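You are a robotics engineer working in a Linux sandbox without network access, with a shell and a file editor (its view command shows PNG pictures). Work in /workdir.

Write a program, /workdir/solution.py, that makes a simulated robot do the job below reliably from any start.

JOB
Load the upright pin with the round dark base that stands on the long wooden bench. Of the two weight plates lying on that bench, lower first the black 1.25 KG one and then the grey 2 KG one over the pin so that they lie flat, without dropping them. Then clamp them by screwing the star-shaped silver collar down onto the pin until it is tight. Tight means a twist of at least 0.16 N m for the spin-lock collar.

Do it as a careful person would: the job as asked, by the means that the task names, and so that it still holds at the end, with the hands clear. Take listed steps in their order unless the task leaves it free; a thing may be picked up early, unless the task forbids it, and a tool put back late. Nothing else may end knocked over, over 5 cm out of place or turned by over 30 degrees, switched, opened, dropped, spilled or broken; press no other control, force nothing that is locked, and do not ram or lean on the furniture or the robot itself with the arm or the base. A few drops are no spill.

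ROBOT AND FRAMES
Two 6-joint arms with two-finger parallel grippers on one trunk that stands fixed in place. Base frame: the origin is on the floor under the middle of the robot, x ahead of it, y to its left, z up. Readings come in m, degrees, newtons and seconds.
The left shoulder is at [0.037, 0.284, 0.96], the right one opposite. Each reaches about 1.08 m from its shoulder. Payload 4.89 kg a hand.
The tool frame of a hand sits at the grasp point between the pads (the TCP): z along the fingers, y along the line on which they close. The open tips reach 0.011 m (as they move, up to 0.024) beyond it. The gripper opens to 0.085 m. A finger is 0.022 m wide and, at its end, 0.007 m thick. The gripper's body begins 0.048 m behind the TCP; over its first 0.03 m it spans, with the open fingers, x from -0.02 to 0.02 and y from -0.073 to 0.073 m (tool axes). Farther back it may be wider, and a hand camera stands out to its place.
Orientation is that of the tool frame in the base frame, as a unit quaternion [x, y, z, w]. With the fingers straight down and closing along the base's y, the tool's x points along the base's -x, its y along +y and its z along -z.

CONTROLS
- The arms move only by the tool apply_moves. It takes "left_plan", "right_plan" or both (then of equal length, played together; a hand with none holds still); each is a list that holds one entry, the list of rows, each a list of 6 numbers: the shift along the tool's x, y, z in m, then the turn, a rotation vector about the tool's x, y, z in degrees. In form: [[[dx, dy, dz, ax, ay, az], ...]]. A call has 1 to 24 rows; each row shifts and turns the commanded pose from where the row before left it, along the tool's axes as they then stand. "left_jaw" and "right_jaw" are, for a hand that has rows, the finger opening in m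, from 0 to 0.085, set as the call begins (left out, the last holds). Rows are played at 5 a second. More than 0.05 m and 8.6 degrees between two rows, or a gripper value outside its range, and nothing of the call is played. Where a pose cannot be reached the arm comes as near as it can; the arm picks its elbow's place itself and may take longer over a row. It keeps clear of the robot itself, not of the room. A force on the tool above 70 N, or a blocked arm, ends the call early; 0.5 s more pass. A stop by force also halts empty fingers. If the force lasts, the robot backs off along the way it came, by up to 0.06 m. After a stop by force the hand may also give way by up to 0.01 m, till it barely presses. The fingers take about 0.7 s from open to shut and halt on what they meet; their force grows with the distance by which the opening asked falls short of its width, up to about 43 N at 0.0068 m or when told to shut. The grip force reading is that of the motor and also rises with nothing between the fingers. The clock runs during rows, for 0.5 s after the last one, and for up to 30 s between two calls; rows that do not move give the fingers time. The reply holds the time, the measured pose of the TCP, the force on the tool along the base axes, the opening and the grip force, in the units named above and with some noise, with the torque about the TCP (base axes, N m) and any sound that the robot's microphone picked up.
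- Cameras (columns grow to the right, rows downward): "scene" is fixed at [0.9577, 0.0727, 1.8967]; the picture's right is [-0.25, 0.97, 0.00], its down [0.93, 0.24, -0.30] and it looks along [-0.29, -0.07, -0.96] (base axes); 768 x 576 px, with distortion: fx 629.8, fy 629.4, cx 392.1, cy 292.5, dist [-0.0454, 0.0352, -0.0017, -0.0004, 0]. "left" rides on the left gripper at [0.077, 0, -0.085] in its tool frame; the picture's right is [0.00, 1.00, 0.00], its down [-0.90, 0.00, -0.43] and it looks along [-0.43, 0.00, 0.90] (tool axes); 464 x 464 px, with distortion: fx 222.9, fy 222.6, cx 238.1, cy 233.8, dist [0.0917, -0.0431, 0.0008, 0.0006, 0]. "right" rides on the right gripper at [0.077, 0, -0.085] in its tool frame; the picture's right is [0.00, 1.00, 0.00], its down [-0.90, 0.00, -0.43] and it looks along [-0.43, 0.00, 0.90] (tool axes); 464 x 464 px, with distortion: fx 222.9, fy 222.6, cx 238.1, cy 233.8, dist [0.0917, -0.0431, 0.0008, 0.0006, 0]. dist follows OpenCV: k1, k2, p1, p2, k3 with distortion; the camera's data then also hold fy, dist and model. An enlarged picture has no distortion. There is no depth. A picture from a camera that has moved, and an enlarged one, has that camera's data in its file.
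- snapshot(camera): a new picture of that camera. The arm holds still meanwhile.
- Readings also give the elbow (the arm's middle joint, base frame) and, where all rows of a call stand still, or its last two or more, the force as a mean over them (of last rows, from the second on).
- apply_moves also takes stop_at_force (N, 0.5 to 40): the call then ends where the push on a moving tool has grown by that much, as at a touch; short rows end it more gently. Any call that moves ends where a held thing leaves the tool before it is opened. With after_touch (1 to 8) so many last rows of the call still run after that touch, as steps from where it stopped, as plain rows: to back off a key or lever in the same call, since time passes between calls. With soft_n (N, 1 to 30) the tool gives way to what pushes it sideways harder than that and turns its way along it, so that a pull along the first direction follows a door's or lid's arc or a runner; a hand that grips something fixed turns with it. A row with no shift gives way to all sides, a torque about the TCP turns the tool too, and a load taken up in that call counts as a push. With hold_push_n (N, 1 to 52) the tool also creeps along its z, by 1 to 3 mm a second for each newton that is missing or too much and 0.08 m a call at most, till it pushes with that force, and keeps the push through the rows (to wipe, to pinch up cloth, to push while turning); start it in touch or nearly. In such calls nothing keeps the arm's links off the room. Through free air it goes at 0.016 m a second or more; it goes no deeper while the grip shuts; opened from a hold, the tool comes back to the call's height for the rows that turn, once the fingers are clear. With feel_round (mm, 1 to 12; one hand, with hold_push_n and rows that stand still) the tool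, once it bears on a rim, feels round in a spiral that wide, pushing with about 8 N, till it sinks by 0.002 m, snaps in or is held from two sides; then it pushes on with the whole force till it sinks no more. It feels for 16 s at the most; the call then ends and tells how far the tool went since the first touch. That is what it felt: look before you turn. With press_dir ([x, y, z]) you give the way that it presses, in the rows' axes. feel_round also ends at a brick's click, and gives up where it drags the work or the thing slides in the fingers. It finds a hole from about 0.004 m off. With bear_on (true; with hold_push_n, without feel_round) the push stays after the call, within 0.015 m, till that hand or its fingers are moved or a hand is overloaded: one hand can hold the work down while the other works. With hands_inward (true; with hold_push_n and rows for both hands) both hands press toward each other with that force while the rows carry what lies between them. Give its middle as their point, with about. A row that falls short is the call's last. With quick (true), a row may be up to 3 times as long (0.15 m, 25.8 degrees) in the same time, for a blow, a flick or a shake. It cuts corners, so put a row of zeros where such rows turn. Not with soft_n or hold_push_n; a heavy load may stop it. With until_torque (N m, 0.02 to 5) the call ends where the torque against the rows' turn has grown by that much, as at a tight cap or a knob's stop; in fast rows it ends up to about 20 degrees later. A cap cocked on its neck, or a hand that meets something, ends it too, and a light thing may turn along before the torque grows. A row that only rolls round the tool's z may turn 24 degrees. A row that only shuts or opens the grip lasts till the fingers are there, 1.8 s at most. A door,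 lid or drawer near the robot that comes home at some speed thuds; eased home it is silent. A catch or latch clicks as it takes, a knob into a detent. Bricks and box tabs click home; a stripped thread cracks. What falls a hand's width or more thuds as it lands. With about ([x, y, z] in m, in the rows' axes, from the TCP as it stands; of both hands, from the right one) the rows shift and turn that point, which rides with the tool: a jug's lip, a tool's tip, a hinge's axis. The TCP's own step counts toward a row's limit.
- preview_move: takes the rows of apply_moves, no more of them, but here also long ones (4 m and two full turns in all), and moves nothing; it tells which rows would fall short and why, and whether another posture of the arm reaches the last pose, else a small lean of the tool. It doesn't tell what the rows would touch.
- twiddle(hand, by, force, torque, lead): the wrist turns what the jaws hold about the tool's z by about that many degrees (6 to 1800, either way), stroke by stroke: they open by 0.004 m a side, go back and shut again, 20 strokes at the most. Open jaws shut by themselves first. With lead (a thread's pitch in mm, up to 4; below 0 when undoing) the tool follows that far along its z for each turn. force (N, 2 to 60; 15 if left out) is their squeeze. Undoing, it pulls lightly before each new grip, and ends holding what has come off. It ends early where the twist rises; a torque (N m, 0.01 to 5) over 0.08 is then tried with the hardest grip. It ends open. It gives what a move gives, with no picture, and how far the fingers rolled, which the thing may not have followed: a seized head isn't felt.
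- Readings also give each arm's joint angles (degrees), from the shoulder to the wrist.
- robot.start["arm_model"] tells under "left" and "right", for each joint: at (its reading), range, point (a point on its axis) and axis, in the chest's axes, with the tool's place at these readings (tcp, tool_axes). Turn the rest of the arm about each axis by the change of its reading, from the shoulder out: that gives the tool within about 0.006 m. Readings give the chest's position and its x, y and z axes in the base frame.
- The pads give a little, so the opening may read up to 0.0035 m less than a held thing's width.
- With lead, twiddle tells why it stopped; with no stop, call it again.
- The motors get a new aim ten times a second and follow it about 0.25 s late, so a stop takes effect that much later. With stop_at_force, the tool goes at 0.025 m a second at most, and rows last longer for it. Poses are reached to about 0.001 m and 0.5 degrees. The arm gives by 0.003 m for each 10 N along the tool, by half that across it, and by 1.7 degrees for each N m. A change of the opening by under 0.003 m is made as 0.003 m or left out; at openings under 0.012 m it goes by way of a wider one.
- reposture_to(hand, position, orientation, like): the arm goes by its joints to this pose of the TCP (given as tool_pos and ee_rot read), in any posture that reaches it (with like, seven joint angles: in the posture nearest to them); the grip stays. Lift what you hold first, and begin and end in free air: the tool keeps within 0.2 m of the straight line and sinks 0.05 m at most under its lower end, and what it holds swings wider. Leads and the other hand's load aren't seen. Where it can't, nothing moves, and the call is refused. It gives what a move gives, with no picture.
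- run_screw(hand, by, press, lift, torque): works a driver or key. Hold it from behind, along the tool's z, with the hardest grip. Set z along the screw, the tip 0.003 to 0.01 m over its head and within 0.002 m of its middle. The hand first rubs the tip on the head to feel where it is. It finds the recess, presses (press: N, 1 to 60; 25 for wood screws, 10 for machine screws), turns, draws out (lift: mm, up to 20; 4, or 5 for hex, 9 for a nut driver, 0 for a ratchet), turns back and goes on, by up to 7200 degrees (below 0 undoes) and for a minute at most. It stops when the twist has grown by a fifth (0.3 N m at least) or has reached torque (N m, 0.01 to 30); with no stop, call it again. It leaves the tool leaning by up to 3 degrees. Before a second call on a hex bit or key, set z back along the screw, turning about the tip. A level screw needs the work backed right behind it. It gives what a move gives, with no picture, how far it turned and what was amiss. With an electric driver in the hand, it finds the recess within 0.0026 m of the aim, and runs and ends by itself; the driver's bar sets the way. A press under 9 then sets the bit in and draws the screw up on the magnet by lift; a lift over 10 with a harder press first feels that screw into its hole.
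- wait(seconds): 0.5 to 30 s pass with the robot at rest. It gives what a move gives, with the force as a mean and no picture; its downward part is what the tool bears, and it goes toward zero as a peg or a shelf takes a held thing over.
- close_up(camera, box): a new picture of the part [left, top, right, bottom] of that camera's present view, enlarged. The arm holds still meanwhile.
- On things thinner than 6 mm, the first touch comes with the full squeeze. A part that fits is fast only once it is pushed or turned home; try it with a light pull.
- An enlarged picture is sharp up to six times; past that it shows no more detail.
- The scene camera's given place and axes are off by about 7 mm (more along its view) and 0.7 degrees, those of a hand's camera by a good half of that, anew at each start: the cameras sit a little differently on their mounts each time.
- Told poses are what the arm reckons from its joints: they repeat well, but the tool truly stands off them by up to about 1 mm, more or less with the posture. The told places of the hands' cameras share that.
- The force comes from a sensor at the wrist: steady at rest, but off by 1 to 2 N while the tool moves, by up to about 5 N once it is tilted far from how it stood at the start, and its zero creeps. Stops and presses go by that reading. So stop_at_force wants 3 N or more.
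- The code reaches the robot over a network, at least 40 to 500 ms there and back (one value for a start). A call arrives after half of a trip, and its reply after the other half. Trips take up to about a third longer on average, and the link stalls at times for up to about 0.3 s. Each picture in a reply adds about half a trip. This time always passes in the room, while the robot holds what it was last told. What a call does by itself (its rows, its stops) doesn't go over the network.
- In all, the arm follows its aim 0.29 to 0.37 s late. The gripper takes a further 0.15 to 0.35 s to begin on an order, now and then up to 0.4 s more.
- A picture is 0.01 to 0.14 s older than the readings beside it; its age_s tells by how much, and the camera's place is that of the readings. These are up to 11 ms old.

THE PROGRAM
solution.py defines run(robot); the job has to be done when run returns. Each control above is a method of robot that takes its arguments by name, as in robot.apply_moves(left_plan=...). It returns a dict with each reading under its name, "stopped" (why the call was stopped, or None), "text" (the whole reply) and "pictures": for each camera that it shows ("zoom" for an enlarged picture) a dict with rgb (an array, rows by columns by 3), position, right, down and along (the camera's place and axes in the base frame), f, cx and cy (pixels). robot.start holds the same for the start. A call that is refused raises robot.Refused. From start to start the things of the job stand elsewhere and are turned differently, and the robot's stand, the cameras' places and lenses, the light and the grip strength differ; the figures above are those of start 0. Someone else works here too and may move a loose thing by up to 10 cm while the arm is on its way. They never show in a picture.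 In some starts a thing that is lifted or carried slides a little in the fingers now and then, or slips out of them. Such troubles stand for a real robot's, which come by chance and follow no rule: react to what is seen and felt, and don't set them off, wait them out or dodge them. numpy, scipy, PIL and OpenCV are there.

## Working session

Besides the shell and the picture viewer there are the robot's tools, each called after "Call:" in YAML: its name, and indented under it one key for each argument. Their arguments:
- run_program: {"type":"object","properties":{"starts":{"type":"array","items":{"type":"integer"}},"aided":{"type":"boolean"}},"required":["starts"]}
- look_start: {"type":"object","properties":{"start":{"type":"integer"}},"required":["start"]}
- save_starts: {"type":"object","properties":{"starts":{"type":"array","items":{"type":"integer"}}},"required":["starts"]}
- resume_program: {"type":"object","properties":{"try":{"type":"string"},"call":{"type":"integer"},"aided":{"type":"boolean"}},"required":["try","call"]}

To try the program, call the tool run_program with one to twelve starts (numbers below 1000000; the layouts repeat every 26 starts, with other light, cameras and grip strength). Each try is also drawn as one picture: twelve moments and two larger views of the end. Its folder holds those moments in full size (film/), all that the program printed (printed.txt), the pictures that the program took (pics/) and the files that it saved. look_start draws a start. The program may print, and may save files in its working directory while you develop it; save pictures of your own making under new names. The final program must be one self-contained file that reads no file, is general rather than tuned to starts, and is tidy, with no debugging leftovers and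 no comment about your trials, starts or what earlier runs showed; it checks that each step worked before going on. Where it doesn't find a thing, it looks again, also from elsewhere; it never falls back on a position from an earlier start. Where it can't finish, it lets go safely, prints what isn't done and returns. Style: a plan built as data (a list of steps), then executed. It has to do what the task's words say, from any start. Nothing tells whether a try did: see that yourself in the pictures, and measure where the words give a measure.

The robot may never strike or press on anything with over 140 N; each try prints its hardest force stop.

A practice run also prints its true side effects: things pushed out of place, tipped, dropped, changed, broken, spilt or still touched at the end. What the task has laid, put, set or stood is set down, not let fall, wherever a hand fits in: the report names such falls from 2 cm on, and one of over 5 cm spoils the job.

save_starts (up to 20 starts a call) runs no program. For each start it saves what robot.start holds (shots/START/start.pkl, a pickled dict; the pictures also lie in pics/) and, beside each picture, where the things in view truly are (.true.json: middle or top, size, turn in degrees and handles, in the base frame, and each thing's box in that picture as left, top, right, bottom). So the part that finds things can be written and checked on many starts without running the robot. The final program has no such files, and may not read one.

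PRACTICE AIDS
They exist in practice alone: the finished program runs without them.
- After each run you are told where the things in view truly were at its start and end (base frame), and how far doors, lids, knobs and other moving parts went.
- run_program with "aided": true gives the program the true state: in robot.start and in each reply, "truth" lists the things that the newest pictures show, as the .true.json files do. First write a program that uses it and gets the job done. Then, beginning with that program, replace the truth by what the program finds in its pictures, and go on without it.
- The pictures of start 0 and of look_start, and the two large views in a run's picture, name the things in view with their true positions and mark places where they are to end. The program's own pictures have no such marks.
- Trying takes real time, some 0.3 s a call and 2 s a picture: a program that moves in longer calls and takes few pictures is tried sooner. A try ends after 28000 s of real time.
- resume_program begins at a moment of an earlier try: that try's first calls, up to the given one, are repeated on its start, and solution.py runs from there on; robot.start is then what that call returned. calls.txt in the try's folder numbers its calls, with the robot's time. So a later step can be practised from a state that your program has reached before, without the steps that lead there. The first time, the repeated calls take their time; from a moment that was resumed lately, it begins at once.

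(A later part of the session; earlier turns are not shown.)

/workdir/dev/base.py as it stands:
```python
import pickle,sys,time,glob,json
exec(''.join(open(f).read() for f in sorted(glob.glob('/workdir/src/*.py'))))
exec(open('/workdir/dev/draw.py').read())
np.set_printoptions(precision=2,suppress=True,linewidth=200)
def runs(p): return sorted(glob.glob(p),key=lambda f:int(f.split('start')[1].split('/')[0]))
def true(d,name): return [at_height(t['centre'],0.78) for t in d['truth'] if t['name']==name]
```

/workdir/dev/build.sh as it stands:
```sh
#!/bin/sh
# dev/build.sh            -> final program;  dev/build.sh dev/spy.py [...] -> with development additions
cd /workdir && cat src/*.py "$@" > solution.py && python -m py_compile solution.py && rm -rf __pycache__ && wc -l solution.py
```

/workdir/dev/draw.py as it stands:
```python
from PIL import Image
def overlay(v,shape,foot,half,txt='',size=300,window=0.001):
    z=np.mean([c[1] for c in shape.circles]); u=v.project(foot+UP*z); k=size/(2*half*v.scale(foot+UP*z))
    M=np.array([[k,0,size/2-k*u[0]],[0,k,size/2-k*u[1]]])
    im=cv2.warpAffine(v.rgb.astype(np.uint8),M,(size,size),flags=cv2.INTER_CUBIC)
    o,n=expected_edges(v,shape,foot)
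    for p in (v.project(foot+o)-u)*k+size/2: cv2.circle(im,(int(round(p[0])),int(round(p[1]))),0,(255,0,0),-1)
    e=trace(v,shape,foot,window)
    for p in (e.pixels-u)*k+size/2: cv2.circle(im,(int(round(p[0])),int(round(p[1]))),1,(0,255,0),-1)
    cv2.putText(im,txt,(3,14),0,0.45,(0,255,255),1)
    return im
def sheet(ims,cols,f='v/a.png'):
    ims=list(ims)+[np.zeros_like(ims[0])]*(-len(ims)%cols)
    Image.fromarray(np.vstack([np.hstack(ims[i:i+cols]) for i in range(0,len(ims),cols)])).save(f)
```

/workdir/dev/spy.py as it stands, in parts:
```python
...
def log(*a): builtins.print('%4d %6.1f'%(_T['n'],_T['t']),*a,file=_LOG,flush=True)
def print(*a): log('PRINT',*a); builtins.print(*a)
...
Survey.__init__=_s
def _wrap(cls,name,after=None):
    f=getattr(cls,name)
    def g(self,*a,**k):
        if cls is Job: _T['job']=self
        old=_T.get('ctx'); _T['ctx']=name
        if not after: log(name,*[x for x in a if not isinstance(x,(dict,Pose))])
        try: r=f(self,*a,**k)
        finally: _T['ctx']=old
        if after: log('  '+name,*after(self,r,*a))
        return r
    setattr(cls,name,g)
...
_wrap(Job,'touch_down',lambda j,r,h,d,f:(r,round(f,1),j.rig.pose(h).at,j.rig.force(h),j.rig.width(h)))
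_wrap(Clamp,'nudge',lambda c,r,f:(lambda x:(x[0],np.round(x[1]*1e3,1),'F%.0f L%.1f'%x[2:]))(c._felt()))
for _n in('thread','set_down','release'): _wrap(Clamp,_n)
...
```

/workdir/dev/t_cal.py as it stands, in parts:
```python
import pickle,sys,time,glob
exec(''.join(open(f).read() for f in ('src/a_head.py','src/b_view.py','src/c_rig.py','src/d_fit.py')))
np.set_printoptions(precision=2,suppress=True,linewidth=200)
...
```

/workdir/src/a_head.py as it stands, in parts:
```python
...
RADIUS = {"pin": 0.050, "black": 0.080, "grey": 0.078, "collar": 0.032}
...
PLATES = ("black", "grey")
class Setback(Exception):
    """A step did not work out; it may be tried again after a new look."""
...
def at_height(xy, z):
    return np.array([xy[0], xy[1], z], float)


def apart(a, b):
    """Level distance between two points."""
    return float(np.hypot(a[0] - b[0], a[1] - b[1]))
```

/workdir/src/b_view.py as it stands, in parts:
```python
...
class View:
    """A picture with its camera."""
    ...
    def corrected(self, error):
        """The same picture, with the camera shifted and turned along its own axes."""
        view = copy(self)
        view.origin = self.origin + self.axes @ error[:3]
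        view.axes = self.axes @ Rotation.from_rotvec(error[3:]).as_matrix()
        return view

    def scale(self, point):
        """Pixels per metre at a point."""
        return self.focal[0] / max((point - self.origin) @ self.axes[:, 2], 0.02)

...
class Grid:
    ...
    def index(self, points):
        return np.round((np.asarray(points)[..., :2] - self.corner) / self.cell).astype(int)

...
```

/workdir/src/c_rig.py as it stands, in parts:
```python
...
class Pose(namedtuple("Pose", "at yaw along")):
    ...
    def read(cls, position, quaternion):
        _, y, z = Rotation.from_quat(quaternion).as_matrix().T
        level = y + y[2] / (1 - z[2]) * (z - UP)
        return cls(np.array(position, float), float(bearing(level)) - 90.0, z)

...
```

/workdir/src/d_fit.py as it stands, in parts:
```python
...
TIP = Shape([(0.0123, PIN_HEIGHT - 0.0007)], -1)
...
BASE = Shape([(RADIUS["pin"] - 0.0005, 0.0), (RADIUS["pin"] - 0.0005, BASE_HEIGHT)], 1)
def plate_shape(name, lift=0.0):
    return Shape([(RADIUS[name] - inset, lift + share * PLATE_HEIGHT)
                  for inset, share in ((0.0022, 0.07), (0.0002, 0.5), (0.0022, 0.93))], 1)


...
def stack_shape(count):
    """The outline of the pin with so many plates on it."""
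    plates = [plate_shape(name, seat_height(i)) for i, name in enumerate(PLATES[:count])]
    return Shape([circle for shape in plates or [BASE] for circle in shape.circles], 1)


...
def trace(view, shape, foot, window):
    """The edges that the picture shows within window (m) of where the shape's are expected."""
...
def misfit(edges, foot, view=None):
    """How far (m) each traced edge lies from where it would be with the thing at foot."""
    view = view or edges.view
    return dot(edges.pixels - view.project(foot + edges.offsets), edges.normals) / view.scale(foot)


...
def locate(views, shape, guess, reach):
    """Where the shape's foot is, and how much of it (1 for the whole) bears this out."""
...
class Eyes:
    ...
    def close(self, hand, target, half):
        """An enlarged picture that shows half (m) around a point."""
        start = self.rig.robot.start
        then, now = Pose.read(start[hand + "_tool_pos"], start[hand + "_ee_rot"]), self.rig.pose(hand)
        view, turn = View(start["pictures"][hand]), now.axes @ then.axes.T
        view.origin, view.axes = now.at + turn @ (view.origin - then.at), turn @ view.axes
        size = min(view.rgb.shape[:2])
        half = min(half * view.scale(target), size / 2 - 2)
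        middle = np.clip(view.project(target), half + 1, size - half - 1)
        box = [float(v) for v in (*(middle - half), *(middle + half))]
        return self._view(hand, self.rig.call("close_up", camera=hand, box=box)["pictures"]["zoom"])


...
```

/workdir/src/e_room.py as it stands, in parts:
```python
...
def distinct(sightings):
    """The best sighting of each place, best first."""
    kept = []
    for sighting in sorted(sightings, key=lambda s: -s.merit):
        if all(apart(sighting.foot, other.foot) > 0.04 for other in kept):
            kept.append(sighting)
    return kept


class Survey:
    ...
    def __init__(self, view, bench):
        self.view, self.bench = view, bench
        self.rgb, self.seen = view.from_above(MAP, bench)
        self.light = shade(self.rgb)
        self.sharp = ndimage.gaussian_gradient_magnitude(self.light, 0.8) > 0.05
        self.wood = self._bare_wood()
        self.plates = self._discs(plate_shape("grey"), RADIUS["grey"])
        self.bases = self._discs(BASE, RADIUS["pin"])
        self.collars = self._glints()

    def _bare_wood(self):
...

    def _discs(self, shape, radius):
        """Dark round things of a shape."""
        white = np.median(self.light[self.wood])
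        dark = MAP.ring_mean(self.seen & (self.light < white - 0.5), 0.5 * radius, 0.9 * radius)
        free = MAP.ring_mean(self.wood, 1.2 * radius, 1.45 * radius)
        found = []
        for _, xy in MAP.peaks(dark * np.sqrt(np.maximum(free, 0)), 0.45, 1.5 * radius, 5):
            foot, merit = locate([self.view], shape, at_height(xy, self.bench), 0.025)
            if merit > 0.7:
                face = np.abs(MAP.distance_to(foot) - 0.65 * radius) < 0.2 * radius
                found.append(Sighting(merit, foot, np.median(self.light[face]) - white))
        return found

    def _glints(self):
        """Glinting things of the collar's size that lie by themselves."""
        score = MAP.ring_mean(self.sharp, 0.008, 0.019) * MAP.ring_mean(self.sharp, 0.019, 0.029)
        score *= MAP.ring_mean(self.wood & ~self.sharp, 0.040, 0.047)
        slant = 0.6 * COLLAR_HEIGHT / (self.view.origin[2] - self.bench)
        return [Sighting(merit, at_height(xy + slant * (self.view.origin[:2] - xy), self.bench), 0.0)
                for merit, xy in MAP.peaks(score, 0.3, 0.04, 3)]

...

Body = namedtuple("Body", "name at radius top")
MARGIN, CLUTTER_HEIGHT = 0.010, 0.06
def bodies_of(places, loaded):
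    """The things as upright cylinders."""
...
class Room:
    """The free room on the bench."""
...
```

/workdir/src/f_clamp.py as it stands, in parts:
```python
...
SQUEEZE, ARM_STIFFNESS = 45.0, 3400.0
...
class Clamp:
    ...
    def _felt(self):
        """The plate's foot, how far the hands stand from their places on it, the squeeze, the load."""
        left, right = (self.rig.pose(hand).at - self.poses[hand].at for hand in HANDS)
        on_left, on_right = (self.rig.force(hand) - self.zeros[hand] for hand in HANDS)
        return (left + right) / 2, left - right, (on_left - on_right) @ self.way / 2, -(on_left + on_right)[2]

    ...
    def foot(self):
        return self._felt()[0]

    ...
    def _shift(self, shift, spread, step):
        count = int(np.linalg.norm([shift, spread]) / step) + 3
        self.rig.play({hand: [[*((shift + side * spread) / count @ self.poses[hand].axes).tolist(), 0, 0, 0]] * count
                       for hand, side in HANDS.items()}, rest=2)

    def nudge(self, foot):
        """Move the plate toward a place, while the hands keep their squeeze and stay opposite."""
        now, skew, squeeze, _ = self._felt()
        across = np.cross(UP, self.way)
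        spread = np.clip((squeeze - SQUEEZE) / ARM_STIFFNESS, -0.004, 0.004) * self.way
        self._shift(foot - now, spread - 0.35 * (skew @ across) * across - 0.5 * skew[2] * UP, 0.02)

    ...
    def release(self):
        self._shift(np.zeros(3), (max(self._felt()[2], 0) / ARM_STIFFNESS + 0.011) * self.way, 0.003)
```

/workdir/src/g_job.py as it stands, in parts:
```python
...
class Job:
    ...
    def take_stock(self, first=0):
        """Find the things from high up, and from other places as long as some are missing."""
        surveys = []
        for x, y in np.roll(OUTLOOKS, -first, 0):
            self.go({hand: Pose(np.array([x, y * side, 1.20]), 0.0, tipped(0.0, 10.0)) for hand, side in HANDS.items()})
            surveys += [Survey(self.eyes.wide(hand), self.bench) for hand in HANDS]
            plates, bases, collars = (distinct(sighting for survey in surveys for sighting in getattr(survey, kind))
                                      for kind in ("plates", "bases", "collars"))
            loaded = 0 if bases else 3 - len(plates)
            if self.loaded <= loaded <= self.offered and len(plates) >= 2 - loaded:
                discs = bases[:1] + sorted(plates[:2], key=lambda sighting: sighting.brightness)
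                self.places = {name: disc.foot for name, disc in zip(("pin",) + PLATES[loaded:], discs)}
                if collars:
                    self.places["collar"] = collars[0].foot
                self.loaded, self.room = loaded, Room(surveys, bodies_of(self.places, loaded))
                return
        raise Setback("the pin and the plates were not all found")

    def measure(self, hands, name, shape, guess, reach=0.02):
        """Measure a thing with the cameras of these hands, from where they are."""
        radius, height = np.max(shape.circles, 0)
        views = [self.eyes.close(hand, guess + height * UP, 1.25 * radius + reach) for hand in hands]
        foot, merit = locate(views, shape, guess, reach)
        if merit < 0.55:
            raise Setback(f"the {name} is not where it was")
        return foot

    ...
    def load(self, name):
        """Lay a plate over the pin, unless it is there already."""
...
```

View /workdir/runs/013_start0/film.png

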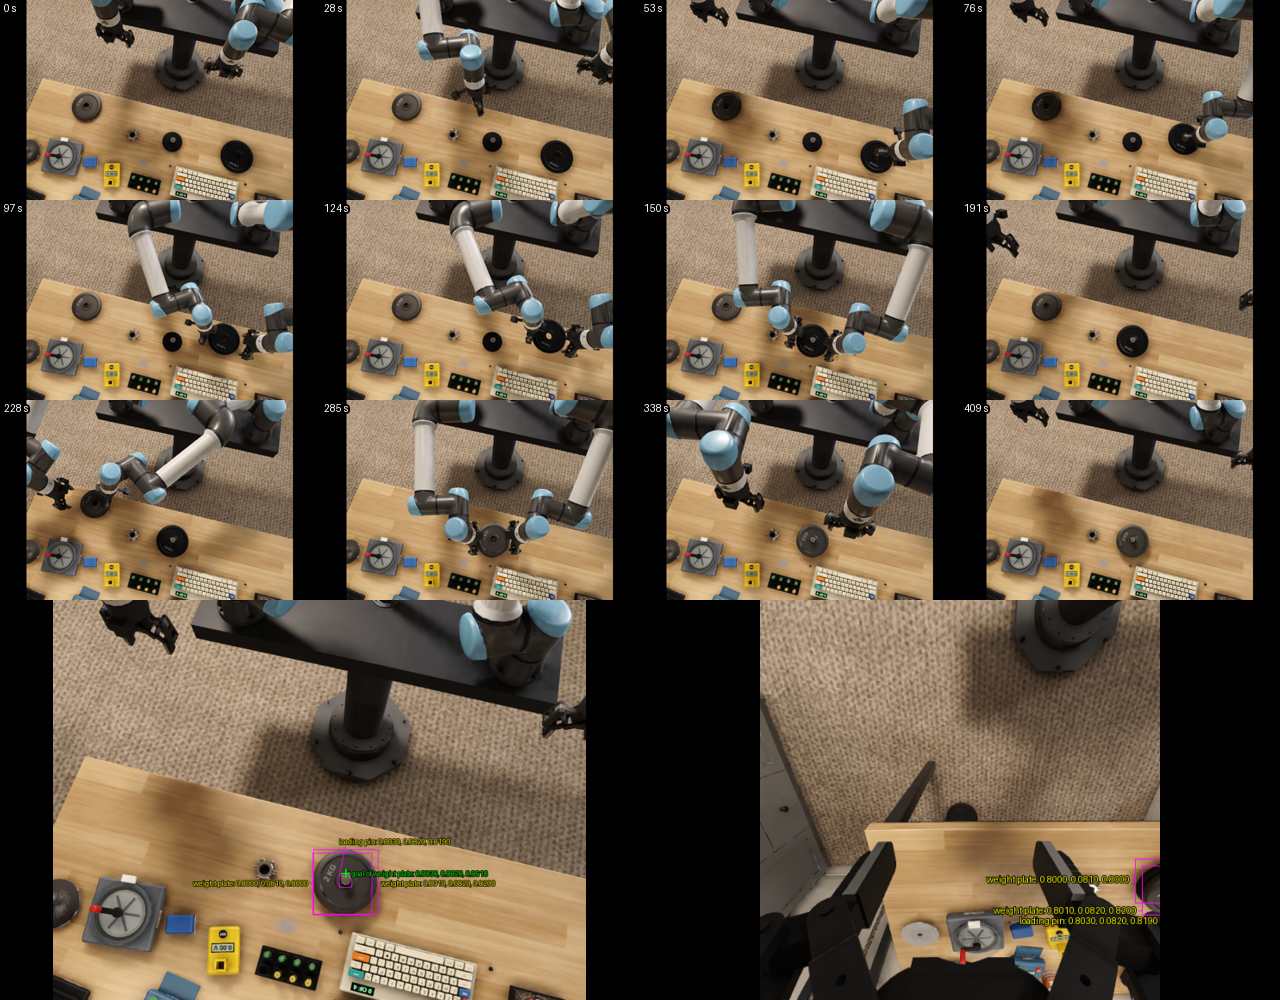

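```bash
cd /workdir && sed -n '/lay_on_pin black/,/STEP lay the grey/p' runs/013_start0/log.txt | cut -c1-150; cat > dev/show.py <<'EOF'
import sys,pickle,numpy as np,cv2
from PIL import Image
D=pickle.load(open(sys.argv[1]+'/data.pkl','rb')); ns=[int(x) for x in sys.argv[3:]]; size=int(sys.argv[2])
ims=[]
for d in D:
    if d['n'] in ns:
        im=cv2.resize(np.asarray(d['pic']['rgb'],np.uint8),(size,size),interpolation=cv2.INTER_AREA); cv2.putText(im,'%d %s'%(d['n'],d['hand']),(3,14),0,0.5,(0,255,255),1); ims.append(im)
cols=max(1,min(len(ims),1600//size)); ims+=[np.zeros_like(ims[0])]*(-len(ims)%cols)
Image.fromarray(np.vstack([np.hstack(ims[i:i+cols]) for i in range(0,len(ims),cols)])).save('v/a.png')
EOF
python dev/show.py runs/013_start0 380 26 47 48 73 74 91 92 152 153 170 171 173
```

```text
  41   78.3 lay_on_pin black 85.0
  41   78.3 find_pin left
  44   83.6   locate r0.050 n1 [0.8031 0.0821 0.7799] m1.00 moved [0.3 1.1] err pin[0.1 0.1]
  48   90.5   locate r0.078 n2 [0.7251 0.3303 0.7799] m2.00 moved [0.1 0.3] err P[0.1 0.3]
  55  104.6   nudge [0.7252 0.3304 0.7799] [-1.1 -2.5  0.3] F6 L0.8
  56  106.3   nudge [0.7256 0.3306 0.7799] [-1.  -2.8  0.3] F19 L-2.2
  57  108.1   nudge [0.7262 0.3309 0.7799] [-1.1 -2.8  0.2] F30 L-0.9
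  58  109.8   nudge [0.7262 0.3309 0.78  ] [-1.2 -3.   0.2] F41 L0.1
  59  111.6   nudge [0.7261 0.3306 0.78  ] [-1.3 -3.1  0.3] F44 L-0.9
  60  113.3   nudge [0.7248 0.3295 0.7815] [-1.3 -3.4  2.8] F43 L7.9
  61  115.1   nudge [0.7249 0.3301 0.7831] [-0.7 -3.4  3.4] F45 L13.5
  62  116.8   nudge [0.725  0.3303 0.7859] [-0.8 -3.3 -0.2] F44 L12.7
  63  118.6   nudge [0.7255 0.3306 0.79  ] [-0.6 -3.5 -0.9] F45 L12.6
  64  120.3   nudge [0.7253 0.3306 0.7919] [-0.5 -3.6 -0.1] F46 L12.1
  65  122.7   nudge [0.7251 0.3303 0.8526] [-0.7 -3.7 -0.3] F45 L12.8
  66  124.4   nudge [0.7248 0.3302 0.865 ] [-0.4 -3.6  0. ] F46 L12.7
  67  126.2   nudge [0.7256 0.3303 0.8664] [-0.8 -3.7 -0.5] F46 L12.5
  68  128.5   nudge [0.7422 0.2724 0.8664] [-0.1 -3.5 -2.5] F43 L12.4
  69  130.9   nudge [0.7605 0.2148 0.8664] [ 0.2 -3.4  0.3] F43 L11.8
  70  133.2   nudge [0.7789 0.1578 0.8654] [-0.4 -3.5 -1.8] F42 L12.6
  71  135.6   nudge [0.7974 0.1008 0.8656] [ 0.2 -3.6 -1.6] F45 L12.7
  72  137.3   nudge [0.8032 0.0819 0.8666] [ 0.1 -3.6  0.2] F44 L12.4
  74  137.3   locate r0.050 n2 [0.8029 0.0816 0.7799] m1.44 moved [-0.1 -0.4] err P[-0.1 -0.4] pin[-0.1 -0.4]
  74  137.3 thread [0.8029 0.0816 0.7799]
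  75  139.5   nudge [0.8031 0.0813 0.862 ] [ 0.1 -3.8 -0.2] F44 L11.8
  76  141.2   nudge [0.8029 0.0821 0.8573] [-0.2 -3.7  1.2] F45 L11.8
  77  143.0   nudge [0.8026 0.0814 0.8565] [ 0.1 -3.8 -0.1] F44 L11.7
  78  144.7   nudge [0.8029 0.0818 0.8537] [-0.5 -3.9 -0.2] F46 L11.5
  79  146.5   nudge [0.8028 0.0816 0.8504] [-0.7 -3.3 -0.2] F45 L11.0
  79  146.5 set_down 0.7899029068937309
  80  148.2   nudge [0.8024 0.0814 0.8392] [-0.5 -3.6 -0.2] F46 L11.6
  81  150.0   nudge [0.803  0.0817 0.8238] [-0.1 -3.8  0.3] F44 L11.7
  82  151.7   nudge [0.8026 0.0817 0.8083] [-0.2 -3.6 -0.6] F46 L11.2
  83  153.5   nudge [0.8025 0.0814 0.7941] [-0.7 -3.6  0.9] F44 L11.6
  84  155.3   nudge [0.803  0.0819 0.7921] [-0.4 -3.7  0.1] F45 L11.6
  85  157.0   nudge [0.8031 0.0814 0.7902] [-0.5 -3.7  0. ] F45 L10.4
  86  158.8   nudge [0.8029 0.0817 0.7901] [-0.2 -3.7  0.1] F44 L5.3
  87  160.5   nudge [0.8029 0.0817 0.7901] [-0.4 -3.7  0.1] F46 L0.2
  87  160.5 release
  88  163.9 find_pin left
  91  170.6   locate r0.078 n1 [0.8004 0.0814 0.7799] m0.99 moved [-2.6 -0.6] err P[-0.6  0.4] pin[-2.6 -0.6]
  92  170.6   locate r0.012 n1 [0.8031 0.082  0.7799] m0.78 moved [2.7 0.6] err P[2.1 1. ] pin[ 0.1 -0. ]
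  92  170.6 STEP lay the grey 2 kg plate over the pin
```

View /workdir/v/a.png

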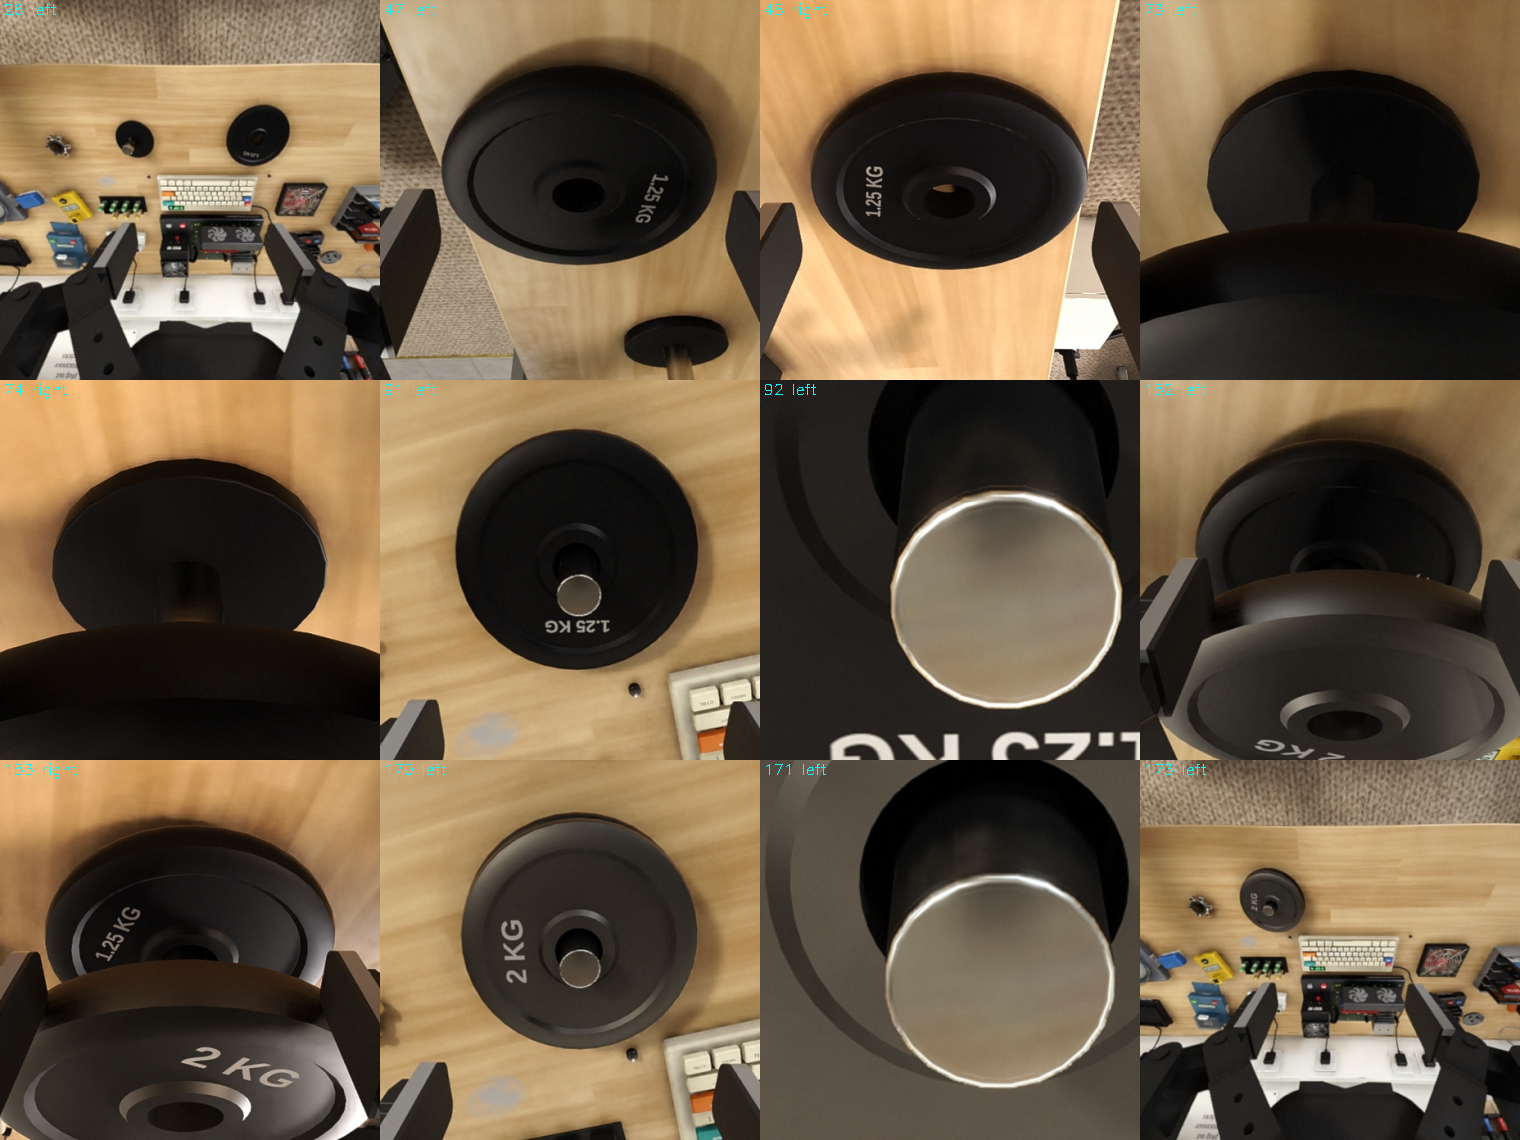

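```bash
cd /workdir && python - <<'EOF'
def sub(p,a,b):
    s=open(p).read(); assert s.count(a)==1,(p,a,s.count(a)); open(p,'w').write(s.replace(a,b))
sub('src/d_fit.py','half = min(half * view.scale(target), size / 2 - 2)','half = np.clip(half * view.scale(target), size / 12, size / 2 - 2)')
sub('src/e_room.py','''        self.plates = self._discs(plate_shape("grey"), RADIUS["grey"])
        self.bases = self._discs(BASE, RADIUS["pin"])
        self.collars = self._glints()
''','')
sub('src/e_room.py','''    def _discs(self, shape, radius):
        """Dark round things of a shape."""
        white = np.median(self.light[self.wood])
''','''    def discs(self, shape):
        """Dark round things of a shape."""
        white, radius = np.median(self.light[self.wood]), max(shape.circles)[0]
''')
sub('src/e_room.py','def _glints(self)','def glints(self)')
sub('src/e_room.py','''    """The best sighting of each place, best first."""
    kept = []
    for sighting in sorted(sightings, key=lambda s: -s.merit):
        if all(apart(sighting.foot, other.foot) > 0.04 for other in kept):
''','''    """The best sighting of each place that the arms can work at, best first."""
    kept = []
    for sighting in sorted(sightings, key=lambda s: -s.merit):
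        if sighting.foot[0] < 1.08 and all(apart(sighting.foot, other.foot) > 0.04 for other in kept):
''')
s=open('src/g_job.py').read()
a=s.index('            plates, bases, collars = (distinct'); b=s.index('    def measure(self')
s=s[:a]+'''            for loaded in range(self.loaded, self.offered + 1):
                places = identify(surveys, loaded, self.places.get("pin"))
                if places:
                    self.places, self.loaded, self.room = places, loaded, Room(surveys, bodies_of(places, loaded))
                    return
        raise Setback("the pin and the plates were not all found")

'''+s[b:]
open('src/g_job.py','w').write(s)
sub('src/e_room.py','''Body = namedtuple(''','''def identify(surveys, loaded, last_pin):
    """The things' places, if the surveys show the pin with so many plates and the others beside it."""
    pins, plates = (distinct(sighting for survey in surveys for sighting in survey.discs(shape))
                    for shape in (stack_shape(loaded), plate_shape("grey")))
    if last_pin is not None:
        pins = sorted((pin for pin in pins if apart(pin.foot, last_pin) < 0.14), key=lambda pin: pin.brightness)
    plates = [plate for plate in plates if pins and apart(plate.foot, pins[0].foot) > 0.06][:2 - loaded]
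    if not pins or len(plates) < 2 - loaded:
        return None
    found = pins[:1] + sorted(plates, key=lambda plate: plate.brightness)
    found += distinct(sighting for survey in surveys for sighting in survey.glints())
    return {name: sighting.foot for name, sighting in zip(("pin", *PLATES[loaded:], "collar"), found)}


Body = namedtuple(''')
sub('src/f_clamp.py','def nudge(self, foot):','def nudge(self, foot, wanted=SQUEEZE):')
sub('src/f_clamp.py','(squeeze - SQUEEZE) / ARM','(squeeze - wanted) / ARM')
sub('src/f_clamp.py','''        self._shift(np.zeros(3), (max(self._felt()[2], 0) / ARM_STIFFNESS + 0.011) * self.way, 0.003)
''','''        foot = self.foot
        for share in (0.7, 0.4, 0.1, 0.0):
            self.nudge(foot, min(self._felt()[2], share * SQUEEZE))
        self._shift(np.zeros(3), 0.010 * self.way, 0.005)
''')
s=open('dev/spy.py').read()
a=s.index('_sinit='); b=s.index('def _wrap')
s=s[:a]+'''_ident=identify
def identify(surveys,loaded,last):
    _T['survey']=1
    try:
        r=_ident(surveys,loaded,last)
        f=lambda xs:' '.join('%.2f(%.3f,%.3f,%.1f)'%(x.merit,x.foot[0],x.foot[1],x.brightness) for x in distinct(xs)[:3])
        log('  identify',loaded,'ok' if r else 'NONE','pin',f(x for s in surveys for x in s.discs(stack_shape(loaded))),'| P',f(x for s in surveys for x in s.discs(plate_shape('grey'))),'| C',f(x for s in surveys for x in s.glints()))
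    finally: _T['survey']=0
    return r
'''+s[b:]
s=s.replace("lambda c,r,f:(lambda x","lambda c,r,*f:(lambda x")
open('dev/spy.py','w').write(s)
EOF
dev/build.sh dev/spy.py
```

```text
1192 solution.py
```

Call:
run_program:
  starts: [0]
  aided: true

```text
start 0: the program ran to its end; ended at 869 s after 482 calls; force stops 0; side effects: none; picture: runs/014_start0/film.png
truly, at the start (base frame, m): weight plate middle [0.796, 0.407, 0.79], turned -103.0 degrees; loading pin middle [0.803, 0.082, 0.819], turned -83.0 degrees; weight plate middle [0.735, -0.397, 0.79], turned 164.0 degrees
truly, at the end (base frame, m): weight plate middle [0.799, 0.087, 0.8], turned 82.0 degrees; loading pin middle [0.799, 0.087, 0.819], turned 99.0 degrees; weight plate middle [0.8, 0.086, 0.82], turned -10.0 degrees
truly, parts that move: cream keyboard second alt key slides from 0 (shut) to 4 (open) mm: -0 at the start, -0 to -0 on the way, -0 at the end; cream keyboard space key slides from 0 (shut) to 4 (open) mm: -0 at the start, -0 to -0 on the way, -0 at the end; cream keyboard fn key slides from 0 (shut) to 4 (open) mm: -0 at the start, -0 to -0 on the way, -0 at the end; cream keyboard second control key slides from 0 (shut) to 4 (open) mm: -0 at the start, -0 to -0 on the way, -0 at the end; cream keyboard menu key slides from 0 (shut) to 4 (open) mm: -0 at the start, -0 to -0 on the way, -0 at the end; cream keyboard second shift key slides from 0 (shut) to 4 (open) mm: -0 at the start, -0 to -0 on the way, -0 at the end; cream keyboard query key slides from 0 (shut) to 4 (open) mm: -0 at the start, -0 to -0 on the way, -0 at the end; cream keyboard dot key slides from 0 (shut) to 4 (open) mm: -0 at the start, -0 to -0 on the way, -0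 at the end
put the collar on the pin: the pin's tip is not where it was
put the collar on the pin: the pin's tip is not where it was
put the collar on the pin: the pin's tip is not where it was
screw the collar tight: the collar does not get tight
screw the collar tight: the collar is not where it was
screw the collar tight: the collar is not where it was
screw the collar tight: the collar is not where it was
screw the collar tight: the collar is not where it was
screw the collar tight: the collar is not where it was
Not done: screw the collar tight
```

```bash
cd /workdir; sed -n '/STEP put the collar/,$p' runs/014_start0/log.txt | cut -c1-200 | head -130
```

```text
 168  312.0 STEP put the collar on the pin
 171  315.7   identify 2 ok pin 1.00(0.801,0.081,-1.0) | P  | C 0.78(0.817,-0.118,0.0) 0.46(0.961,0.624,0.0) 0.44(1.039,-0.055,0.0)
 171  315.7   take_stock 2 {'pin': [0.801, 0.081], 'collar': [0.817, -0.118]} [('P', [0.803, 0.082, 0.8], -103.0, 0), ('pin', [0.803, 0.082, 0.819], -83.0, 0), ('P', [0.802, 0.083, 0.82], 165.0, 0), (
 171  315.7 find_pin right
 173  320.5   locate r0.078 n1 [0.8022 0.0826 0.7801] m0.99 moved [1.3 1.6] err P[-0.8  0.6] pin[-0.8  0.6] P[ 0.2 -0.4]
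 174  320.5   locate r0.012 n1 [0.8024 0.0823 0.7801] m0.54 moved [ 0.2 -0.3] err P[-0.6  0.3] pin[-0.6  0.3] P[ 0.4 -0.7]
 174  320.5 PRINT put the collar on the pin: the pin's tip is not where it was
 174  320.5 let_go
 179  330.3   identify 2 ok pin 1.00(0.801,0.081,-1.2) | P  | C 0.79(0.817,-0.123,0.0) 0.46(0.953,0.617,0.0) 0.44(1.037,-0.063,0.0)
 179  330.3   take_stock 2 {'pin': [0.801, 0.081], 'collar': [0.817, -0.123]} [('P', [0.803, 0.082, 0.8], -103.0, 0), ('pin', [0.803, 0.082, 0.819], -83.0, 0), ('P', [0.802, 0.083, 0.82], 165.0, 0)]
 179  330.3 find_pin right
 181  336.0   locate r0.078 n1 [0.8023 0.0823 0.7801] m0.99 moved [1.3 1.4] err P[-0.7  0.3] pin[-0.7  0.3] P[ 0.3 -0.7]
 182  336.0   locate r0.012 n1 [0.8031 0.0821 0.7801] m0.53 moved [ 0.8 -0.3] err P[0.1 0.1] pin[0.1 0.1] P[ 1.1 -0.9]
 182  336.0 PRINT put the collar on the pin: the pin's tip is not where it was
 182  336.0 let_go
 187  347.2   identify 2 ok pin 1.00(0.801,0.081,-1.0) | P  | C 0.78(0.817,-0.121,0.0) 0.46(1.039,-0.055,0.0) 0.42(1.039,0.051,0.0)
 187  347.2   take_stock 2 {'pin': [0.801, 0.081], 'collar': [0.817, -0.121]} [('P', [0.803, 0.082, 0.8], -103.0, 0), ('pin', [0.803, 0.082, 0.819], -83.0, 0), ('P', [0.802, 0.083, 0.82], 165.0, 0), (
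 187  347.2 find_pin right
 189  352.2   locate r0.078 n1 [0.8024 0.0825 0.7801] m0.99 moved [1.  1.4] err P[-0.6  0.5] pin[-0.6  0.5] P[ 0.4 -0.5]
 190  352.2   locate r0.012 n1 [0.8032 0.0821 0.7801] m0.46 moved [ 0.8 -0.4] err P[0.2 0.1] pin[0.2 0.1] P[ 1.2 -0.9]
 190  352.2 PRINT put the collar on the pin: the pin's tip is not where it was
 190  352.2 let_go
 195  362.9   identify 2 ok pin 1.00(0.801,0.081,-1.0) | P  | C 0.78(0.817,-0.118,0.0) 0.45(1.039,-0.055,0.0) 0.43(0.961,0.624,0.0)
 195  362.9   take_stock 2 {'pin': [0.801, 0.081], 'collar': [0.817, -0.118]} [('P', [0.803, 0.082, 0.8], -103.0, 0), ('pin', [0.803, 0.082, 0.819], -83.0, 0), ('P', [0.802, 0.083, 0.82], 165.0, 0), (
 195  362.9 find_pin right
 197  367.6   locate r0.078 n1 [0.8023 0.0825 0.7801] m0.99 moved [1.5 1.1] err P[-0.7  0.5] pin[-0.7  0.5] P[ 0.3 -0.5]
 198  367.6   locate r0.012 n1 [0.8029 0.0825 0.7801] m0.56 moved [0.5 0. ] err P[-0.1  0.5] pin[-0.1  0.5] P[ 0.9 -0.5]
 198  367.6 find_collar right [ 0.8168 -0.1179  0.7801] 0.02
 200  370.3   locate r0.013 n1 [ 0.8203 -0.1201  0.7801] m0.94 moved [ 3.5 -2.1] err col[ 0.3 -0.1]
 200  370.3   best_grip 359.36225625459446 0
 207  384.4   shut right collar 0.062 [ 0.8209 -0.1199  0.8019] [1.  0.8 0.3]
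 213  392.8   locate r0.013 n1 [0.8023 0.0829 0.8681] m0.97 moved [-0.6  0.4] err P[-0.7  0.9] pin[-0.7  0.9] P[ 0.3 -0.1] col[ 0.3 -0.1]
 213  392.8 slip_on right
 218  402.4   TEXT ["stopped in row 17 (right hand): the force on the tool changed by as much as was asked; the commanded pose now lies on the row's line, as far along as the tool got"]
 218  402.4   touch_down True 4 [0.8034 0.0822 0.8633] [-0.1 -5.7  1.4] 0.0616
 219  404.9 STEP screw the collar tight
 223  410.1   identify 2 ok pin 1.00(0.801,0.081,-1.0) | P  | C 0.48(1.052,0.622,0.0) 0.45(1.039,-0.055,0.0) 0.40(1.041,0.053,0.0)
 223  410.1   take_stock 2 {'pin': [0.801, 0.081], 'collar': [1.052, 0.622]} [('P', [0.803, 0.082, 0.8], -103.0, 0), ('pin', [0.803, 0.082, 0.819], -83.0, 0), ('P', [0.802, 0.082, 0.82], 165.0, 0), ('
 223  410.1 find_collar left [0.801  0.0814 0.8411] 0.02
 225  414.6   locate r0.013 n1 [0.8033 0.0822 0.8411] m0.90 moved [2.3 0.9] err P[0.3 0.2] pin[0.3 0.2] P[1.3 0.2] col[0.3 0.2]
 225  414.6   plan_stroke 119.11049462183072 0 240.0
 231  428.4   shut left collar 0.0616 [0.8028 0.0817 0.8636] [-3.2 -0.4  0.5]
 231  428.4    scr 0.0 [0.8033 0.0822 0.8411] [-2.7 -0.6  0.5] 0.01
 232  431.6    scr 20.0 [0.8027 0.0816 0.8413] [-3.7 -0.8  3.8] 0.05
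 233  434.7    scr 40.0 [0.8028 0.0817 0.8412] [-4.5 -1.1  5.5] 0.04
 234  437.9    scr 60.0 [0.8027 0.0817 0.8409] [-4.8 -0.7  3.4] 0.05
 235  441.0    scr 80.0 [0.8027 0.0818 0.8406] [-4.6 -1.   5.5] 0.02
 236  444.2    scr 100.0 [0.8028 0.0819 0.8402] [-4.7  1.4  5.7] 0.01
 237  447.3    scr 120.0 [0.8028 0.0821 0.8397] [-5.1 -0.4  3.5] 0.04
 238  450.5    scr 140.0 [0.8029 0.0821 0.8392] [-4.   3.5  4.7] 0.01
 239  453.6    scr 160.0 [0.8034 0.0821 0.8372] [-1.3  0.2  1.3] -0.030000000000000002
 240  456.8    scr 180.0 [0.8029 0.0817 0.8356] [-5.7 -2.   2.9] 0.02
 241  460.0    scr 200.0 [0.8022 0.0816 0.8349] [-4.7 -0.5  5.2] -0.030000000000000002
 242  463.1    scr 220.0 [0.8022 0.0816 0.8345] [-0.1 -0.3  0.1] 0.03
 244  469.2   plan_stroke 119.48976259388445 0 240.0
 250  485.2   shut left collar 0.0616 [0.802  0.0819 0.8558] [-1.2 -0.1  0.3]
 250  485.2    scr 0.0 [0.8021 0.0818 0.8341] [-0.3  0.2  0.1] -0.01
 251  488.3    scr 20.0 [0.8021 0.0819 0.8334] [0.  1.1 4.5] 0.04
 252  491.5    scr 40.0 [0.8023 0.0818 0.8332] [0.1 0.4 2.7] 0.04
 253  494.6    scr 60.0 [0.8023 0.0818 0.8329] [-0.1  0.7  4.6] 0.04
 254  497.8    scr 80.0 [0.8021 0.0817 0.8323] [-0.8  0.7  4.2] 0.03
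 255  500.9    scr 100.0 [0.8021 0.0816 0.832 ] [-0.5  0.6  4.6] 0.03
 256  504.1    scr 120.0 [0.8022 0.0815 0.8317] [-0.9  0.5  4.5] 0.03
 257  507.2    scr 140.0 [0.8022 0.0815 0.8313] [-0.6  0.7  4.8] 0.04
 258  510.4    scr 160.0 [0.8024 0.0814 0.8311] [ 1.2 -2.4  3.1] 0.04
 259  513.5    scr 180.0 [0.8023 0.0814 0.8308] [ 1.1 -2.1  4.7] 0.03
 260  516.7    scr 200.0 [0.8021 0.0815 0.8304] [ 0.6 -2.   4.4] 0.03
 261  519.8    scr 220.0 [0.802  0.0815 0.8301] [ 0.8 -1.9  4.5] 0.04
 263  526.0   plan_stroke 119.3334304138929 0 240.0
 266  537.8   shut left collar 0.0616 [0.8021 0.0819 0.8518] [-1.   0.3  0.1]
 266  537.8    scr 0.0 [0.8019 0.0815 0.8297] [-0.1  0.5  0. ] 0.01
 267  541.0    scr 20.0 [0.8021 0.0819 0.8295] [-0.4  0.8  4.7] 0.05
 268  544.1    scr 40.0 [0.8022 0.0819 0.8292] [-0.2  0.6  4.5] 0.15
 269  547.9   TEXT ['stopped in row 12 (left hand): the torque grew by the amount asked; the commanded pose is now the measured one']
 269  547.9    scr 60.0 [0.8022 0.0816 0.8287] [0.6 0.6 0.5] 0.08
 270  549.0   TEXT ['stopped in row 3 (left hand): the torque grew by the amount asked; the commanded pose is now the measured one']
 270  549.0    scr 80.0 [0.8022 0.0816 0.8287] [-0.5  0.6  0.4] -0.29
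 271  550.1   TEXT ['stopped in row 3 (left hand): the torque grew by the amount asked; the commanded pose is now the measured one']
 271  550.1    scr 100.0 [0.8021 0.0816 0.8287] [ 0.2  0.8 -0.4] -0.29
 272  551.4   TEXT ['stopped in row 3 (left hand): the torque grew by the amount asked; the commanded pose is now the measured one']
 272  551.4    scr 120.0 [0.8021 0.0816 0.8287] [0.  0.5 0.2] -0.27999999999999997
 273  552.5   TEXT ['stopped in row 3 (left hand): the torque grew by the amount asked; the commanded pose is now the measured one']
 273  552.5    scr 140.0 [0.8021 0.0817 0.8287] [-0.1  0.3  0.1] -0.27999999999999997
 274  553.6   TEXT ['stopped in row 3 (left hand): the torque grew by the amount asked; the commanded pose is now the measured one']
 274  553.6    scr 160.0 [0.802  0.0817 0.8287] [0.  0.  0.1] -0.29
 275  554.8   TEXT ['stopped in row 3 (left hand): the torque grew by the amount asked; the commanded pose is now the measured one']
 275  554.8    scr 180.0 [0.802  0.0817 0.8287] [ 0.1  0.8 -0.2] -0.29
 276  556.0   TEXT ['stopped in row 3 (left hand): the torque grew by the amount asked; the commanded pose is now the measured one']
 276  556.0    scr 200.0 [0.802  0.0817 0.8287] [ 0.1  0.5 -0.4] -0.29
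 277  557.2   TEXT ['stopped in row 3 (left hand): the torque grew by the amount asked; the commanded pose is now the measured one']
 277  557.2    scr 220.0 [0.8019 0.0817 0.8287] [ 0.   0.4 -0.1] -0.3
 278  558.3   TEXT ['stopped in row 3 (left hand): the torque grew by the amount asked; the commanded pose is now the measured one']
 279  560.8   plan_stroke 109.5422778160519 0 240.0
 281  566.3   shut left collar 0.0616 [0.8019 0.0816 0.8508] [-0.6 -0.4  0.2]
 281  566.3    scr 0.0 [0.8019 0.0818 0.8287] [ 0.2 -0.2  0.3] 0.01
 282  567.4   TEXT ['stopped in row 3 (left hand): the torque grew by the amount asked; the commanded pose is now the measured one']
 282  567.4    scr 20.0 [0.8018 0.0816 0.8288] [-0.3 -0.1  0.3] -0.3
 283  568.5   TEXT ['stopped in row 3 (left hand): the torque grew by the amount asked; the commanded pose is now the measured one']
 283  568.5    scr 40.0 [0.8018 0.0816 0.8288] [-0.2  0.6 -0.2] -0.29
 284  569.7   TEXT ['stopped in row 3 (left hand): the torque grew by the amount asked; the commanded pose is now the measured one']
 284  569.7    scr 60.0 [0.8017 0.0816 0.8288] [-0.4  0.1 -0.2] -0.3
 285  570.9   TEXT ['stopped in row 3 (left hand): the torque grew by the amount asked; the commanded pose is now the measured one']
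 285  570.9    scr 80.0 [0.8017 0.0817 0.8288] [-0.1  0.4 -0.1] -0.3
 286  572.0   TEXT ['stopped in row 3 (left hand): the torque grew by the amount asked; the commanded pose is now the measured one']
 286  572.0    scr 100.0 [0.8017 0.0817 0.8288] [0.2 0.8 0.7] -0.3
 287  573.2   TEXT ['stopped in row 3 (left hand): the torque grew by the amount asked; the commanded pose is now the measured one']
 287  573.2    scr 120.0 [0.8017 0.0818 0.8288] [-0.4  0.6  0.3] -0.3
 288  574.5   TEXT ['stopped in row 3 (left hand): the torque grew by the amount asked; the commanded pose is now the measured one']
 288  574.5    scr 140.0 [0.8018 0.0821 0.829 ] [-0.1  0.2  0.3] -0.3
 289  575.6   TEXT ['stopped in row 3 (left hand): the torque grew by the amount asked; the commanded pose is now the measured one']
 289  575.6    scr 160.0 [0.8018 0.0821 0.829 ] [-0.3  0.1  0.2] -0.3
 290  576.8   TEXT ['stopped in row 3 (left hand): the torque grew by the amount asked; the commanded pose is now the measured one']
 290  576.8    scr 180.0 [0.8018 0.0822 0.829 ] [-0.2  0.8 -0.1] -0.3
 291  578.0   TEXT ['stopped in row 3 (left hand): the torque grew by the amount asked; the commanded pose is now the measured one']
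 291  578.0    scr 200.0 [0.8017 0.0822 0.829 ] [0.6 0.7 0.2] -0.31
 292  579.1   TEXT ['stopped in row 3 (left hand): the torque grew by the amount asked; the commanded pose is now the measured one']
 292  579.1    scr 220.0 [0.8017 0.0822 0.829 ] [ 0.2  0.6 -0.2] -0.3
 293  580.2   TEXT ['stopped in row 3 (left hand): the torque grew by the amount asked; the commanded pose is now the measured one']
 294  582.8   plan_stroke -265.86579356612947 0 240.0
 296  586.7   shut left collar 0.0616 [0.8017 0.0822 0.8512] [-0.3  0.1 -0.3]
 296  586.7    scr 0.0 [0.8017 0.0823 0.829 ] [0.1 0.1 0. ] 0.0
 297  587.7   TEXT ['stopped in row 3 (left hand): the torque grew by the amount asked; the commanded pose is now the measured one']
 297  587.7    scr 20.0 [0.8017 0.0823 0.8292] [-0.3  0.4  0. ] -0.32
 298  589.0   TEXT ['stopped in row 3 (left hand): the torque grew by the amount asked; the commanded pose is now the measured one']
 298  589.0    scr 40.0 [0.8016 0.0823 0.8292] [-0.2  0.1  0.1] -0.32
 299  590.1   TEXT ['stopped in row 3 (left hand): the torque grew by the amount asked; the commanded pose is now the measured one']
 299  590.1    scr 60.0 [0.8016 0.0823 0.8292] [-0.3  0.3  0.3] -0.31
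 300  591.3   TEXT ['stopped in row 3 (left hand): the torque grew by the amount asked; the commanded pose is now the measured one']
 300  591.3    scr 80.0 [0.8016 0.0823 0.8292] [-0.5  0.4  0.2] -0.32
 301  592.5   TEXT ['stopped in row 3 (left hand): the torque grew by the amount asked; the commanded pose is now the measured one']
```

```bash
cd /workdir && cat > dev/t_tip2.py <<'EOF'
exec(open('dev/base.py').read())
D=pickle.load(open('runs/014_start0/data.pkl','rb')); ims=[]
for d in D:
    if d['n']>205: print(d['n'],d['control'],[t for t in d['things'] if t[0] in('col','pin')]) if d['n']<440 else None
for a,d in zip(D,D[1:]):
    if d['ctx']=='find_pin' and a['ctx']=='find_pin' and d['n']==a['n']+1:
        v=View(d['pic']).corrected(d['err']); t=at_height([t for t in d['things'] if t[0]=='pin'][0][1],d['bench'])
        p,q=locate([v],TIP,t+[.001,.001,0],0.004)
        e=trace(v,TIP,p,0.0009); m=misfit(e,p)
        print(d['n'],v.scale(p),v.rgb.shape,q,len(m),np.round(m*1e3,2)[::4])
        ims.append(overlay(v,TIP,p,0.02,'%s q%.2f'%((p-t)[:2]*1e3,q),400))
sheet(ims,4)
EOF
python dev/t_tip2.py
```

```text
213 close_up [('pin', [0.803, 0.082, 0.819], -83.0, 0), ('col', [0.802, 0.083, 0.879], -91.0, 0)]
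222 snapshot [('pin', [0.803, 0.082, 0.819], -83.0, 0), ('col', [0.803, 0.082, 0.852], -90.0, 0)]
223 snapshot [('pin', [0.803, 0.082, 0.819], -83.0, 0), ('col', [0.803, 0.082, 0.852], -90.0, 0)]
225 close_up [('pin', [0.803, 0.082, 0.819], -83.0, 0), ('col', [0.803, 0.082, 0.852], -90.0, 0)]
93 4608.379744325661 (464, 464, 3) 0.9861111111111112 72 [-0.44 -0.53 -0.47 -0.53 -0.48 -0.39 -0.48 -0.44 -0.35 -0.48 -0.42 -0.3  -0.35 -0.25 -0.21 -0.38 -0.27 -0.25]
112 4584.708087599295 (464, 464, 3) 0.9861111111111112 72 [-0.42 -0.42 -0.46 -0.5  -0.46 -0.38 -0.46 -0.43 -0.39 -0.4  -0.45 -0.22 -0.3  -0.29 -0.24 -0.34 -0.3  -0.21]
168 4589.437860072413 (464, 464, 3) 0.5972222222222222 72 [-0.57 -0.59 -0.63 -0.69 -0.66 -0.53 -0.69 -0.59 -0.42 -0.54 -0.49 -0.32 -0.24 -0.37 -0.3  -0.43 -0.47 -0.23]
174 4724.4818852018525 (464, 464, 3) 0.5416666666666666 50 [ 0.64 -0.74 -0.51 -0.2  -0.06  0.03  0.11 -0.01 -0.02 -0.06 -0.33 -0.66 -0.82]
182 4716.5747251822295 (464, 464, 3) 0.5277777777777778 72 [-0.51 -0.5  -0.47 -0.7  -0.5  -0.64 -0.54 -0.83 -0.59 -0.63 -0.43 -0.23 -0.29 -0.32 -0.4  -0.33 -0.24 -0.47]
190 4721.498600469154 (464, 464, 3) 0.5277777777777778 52 [-0.89 -0.67 -0.45 -0.21 -0.2   0.   -0.04 -0.08 -0.13 -0.05 -0.09 -0.44 -0.74]
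198 4739.2837583320415 (464, 464, 3) 0.5416666666666666 72 [-0.55 -0.53 -0.55 -0.61 -0.48 -0.57 -0.6  -0.69 -0.62 -0.66 -0.59 -0.25 -0.33 -0.28 -0.58 -0.39 -0.31 -0.51]
```

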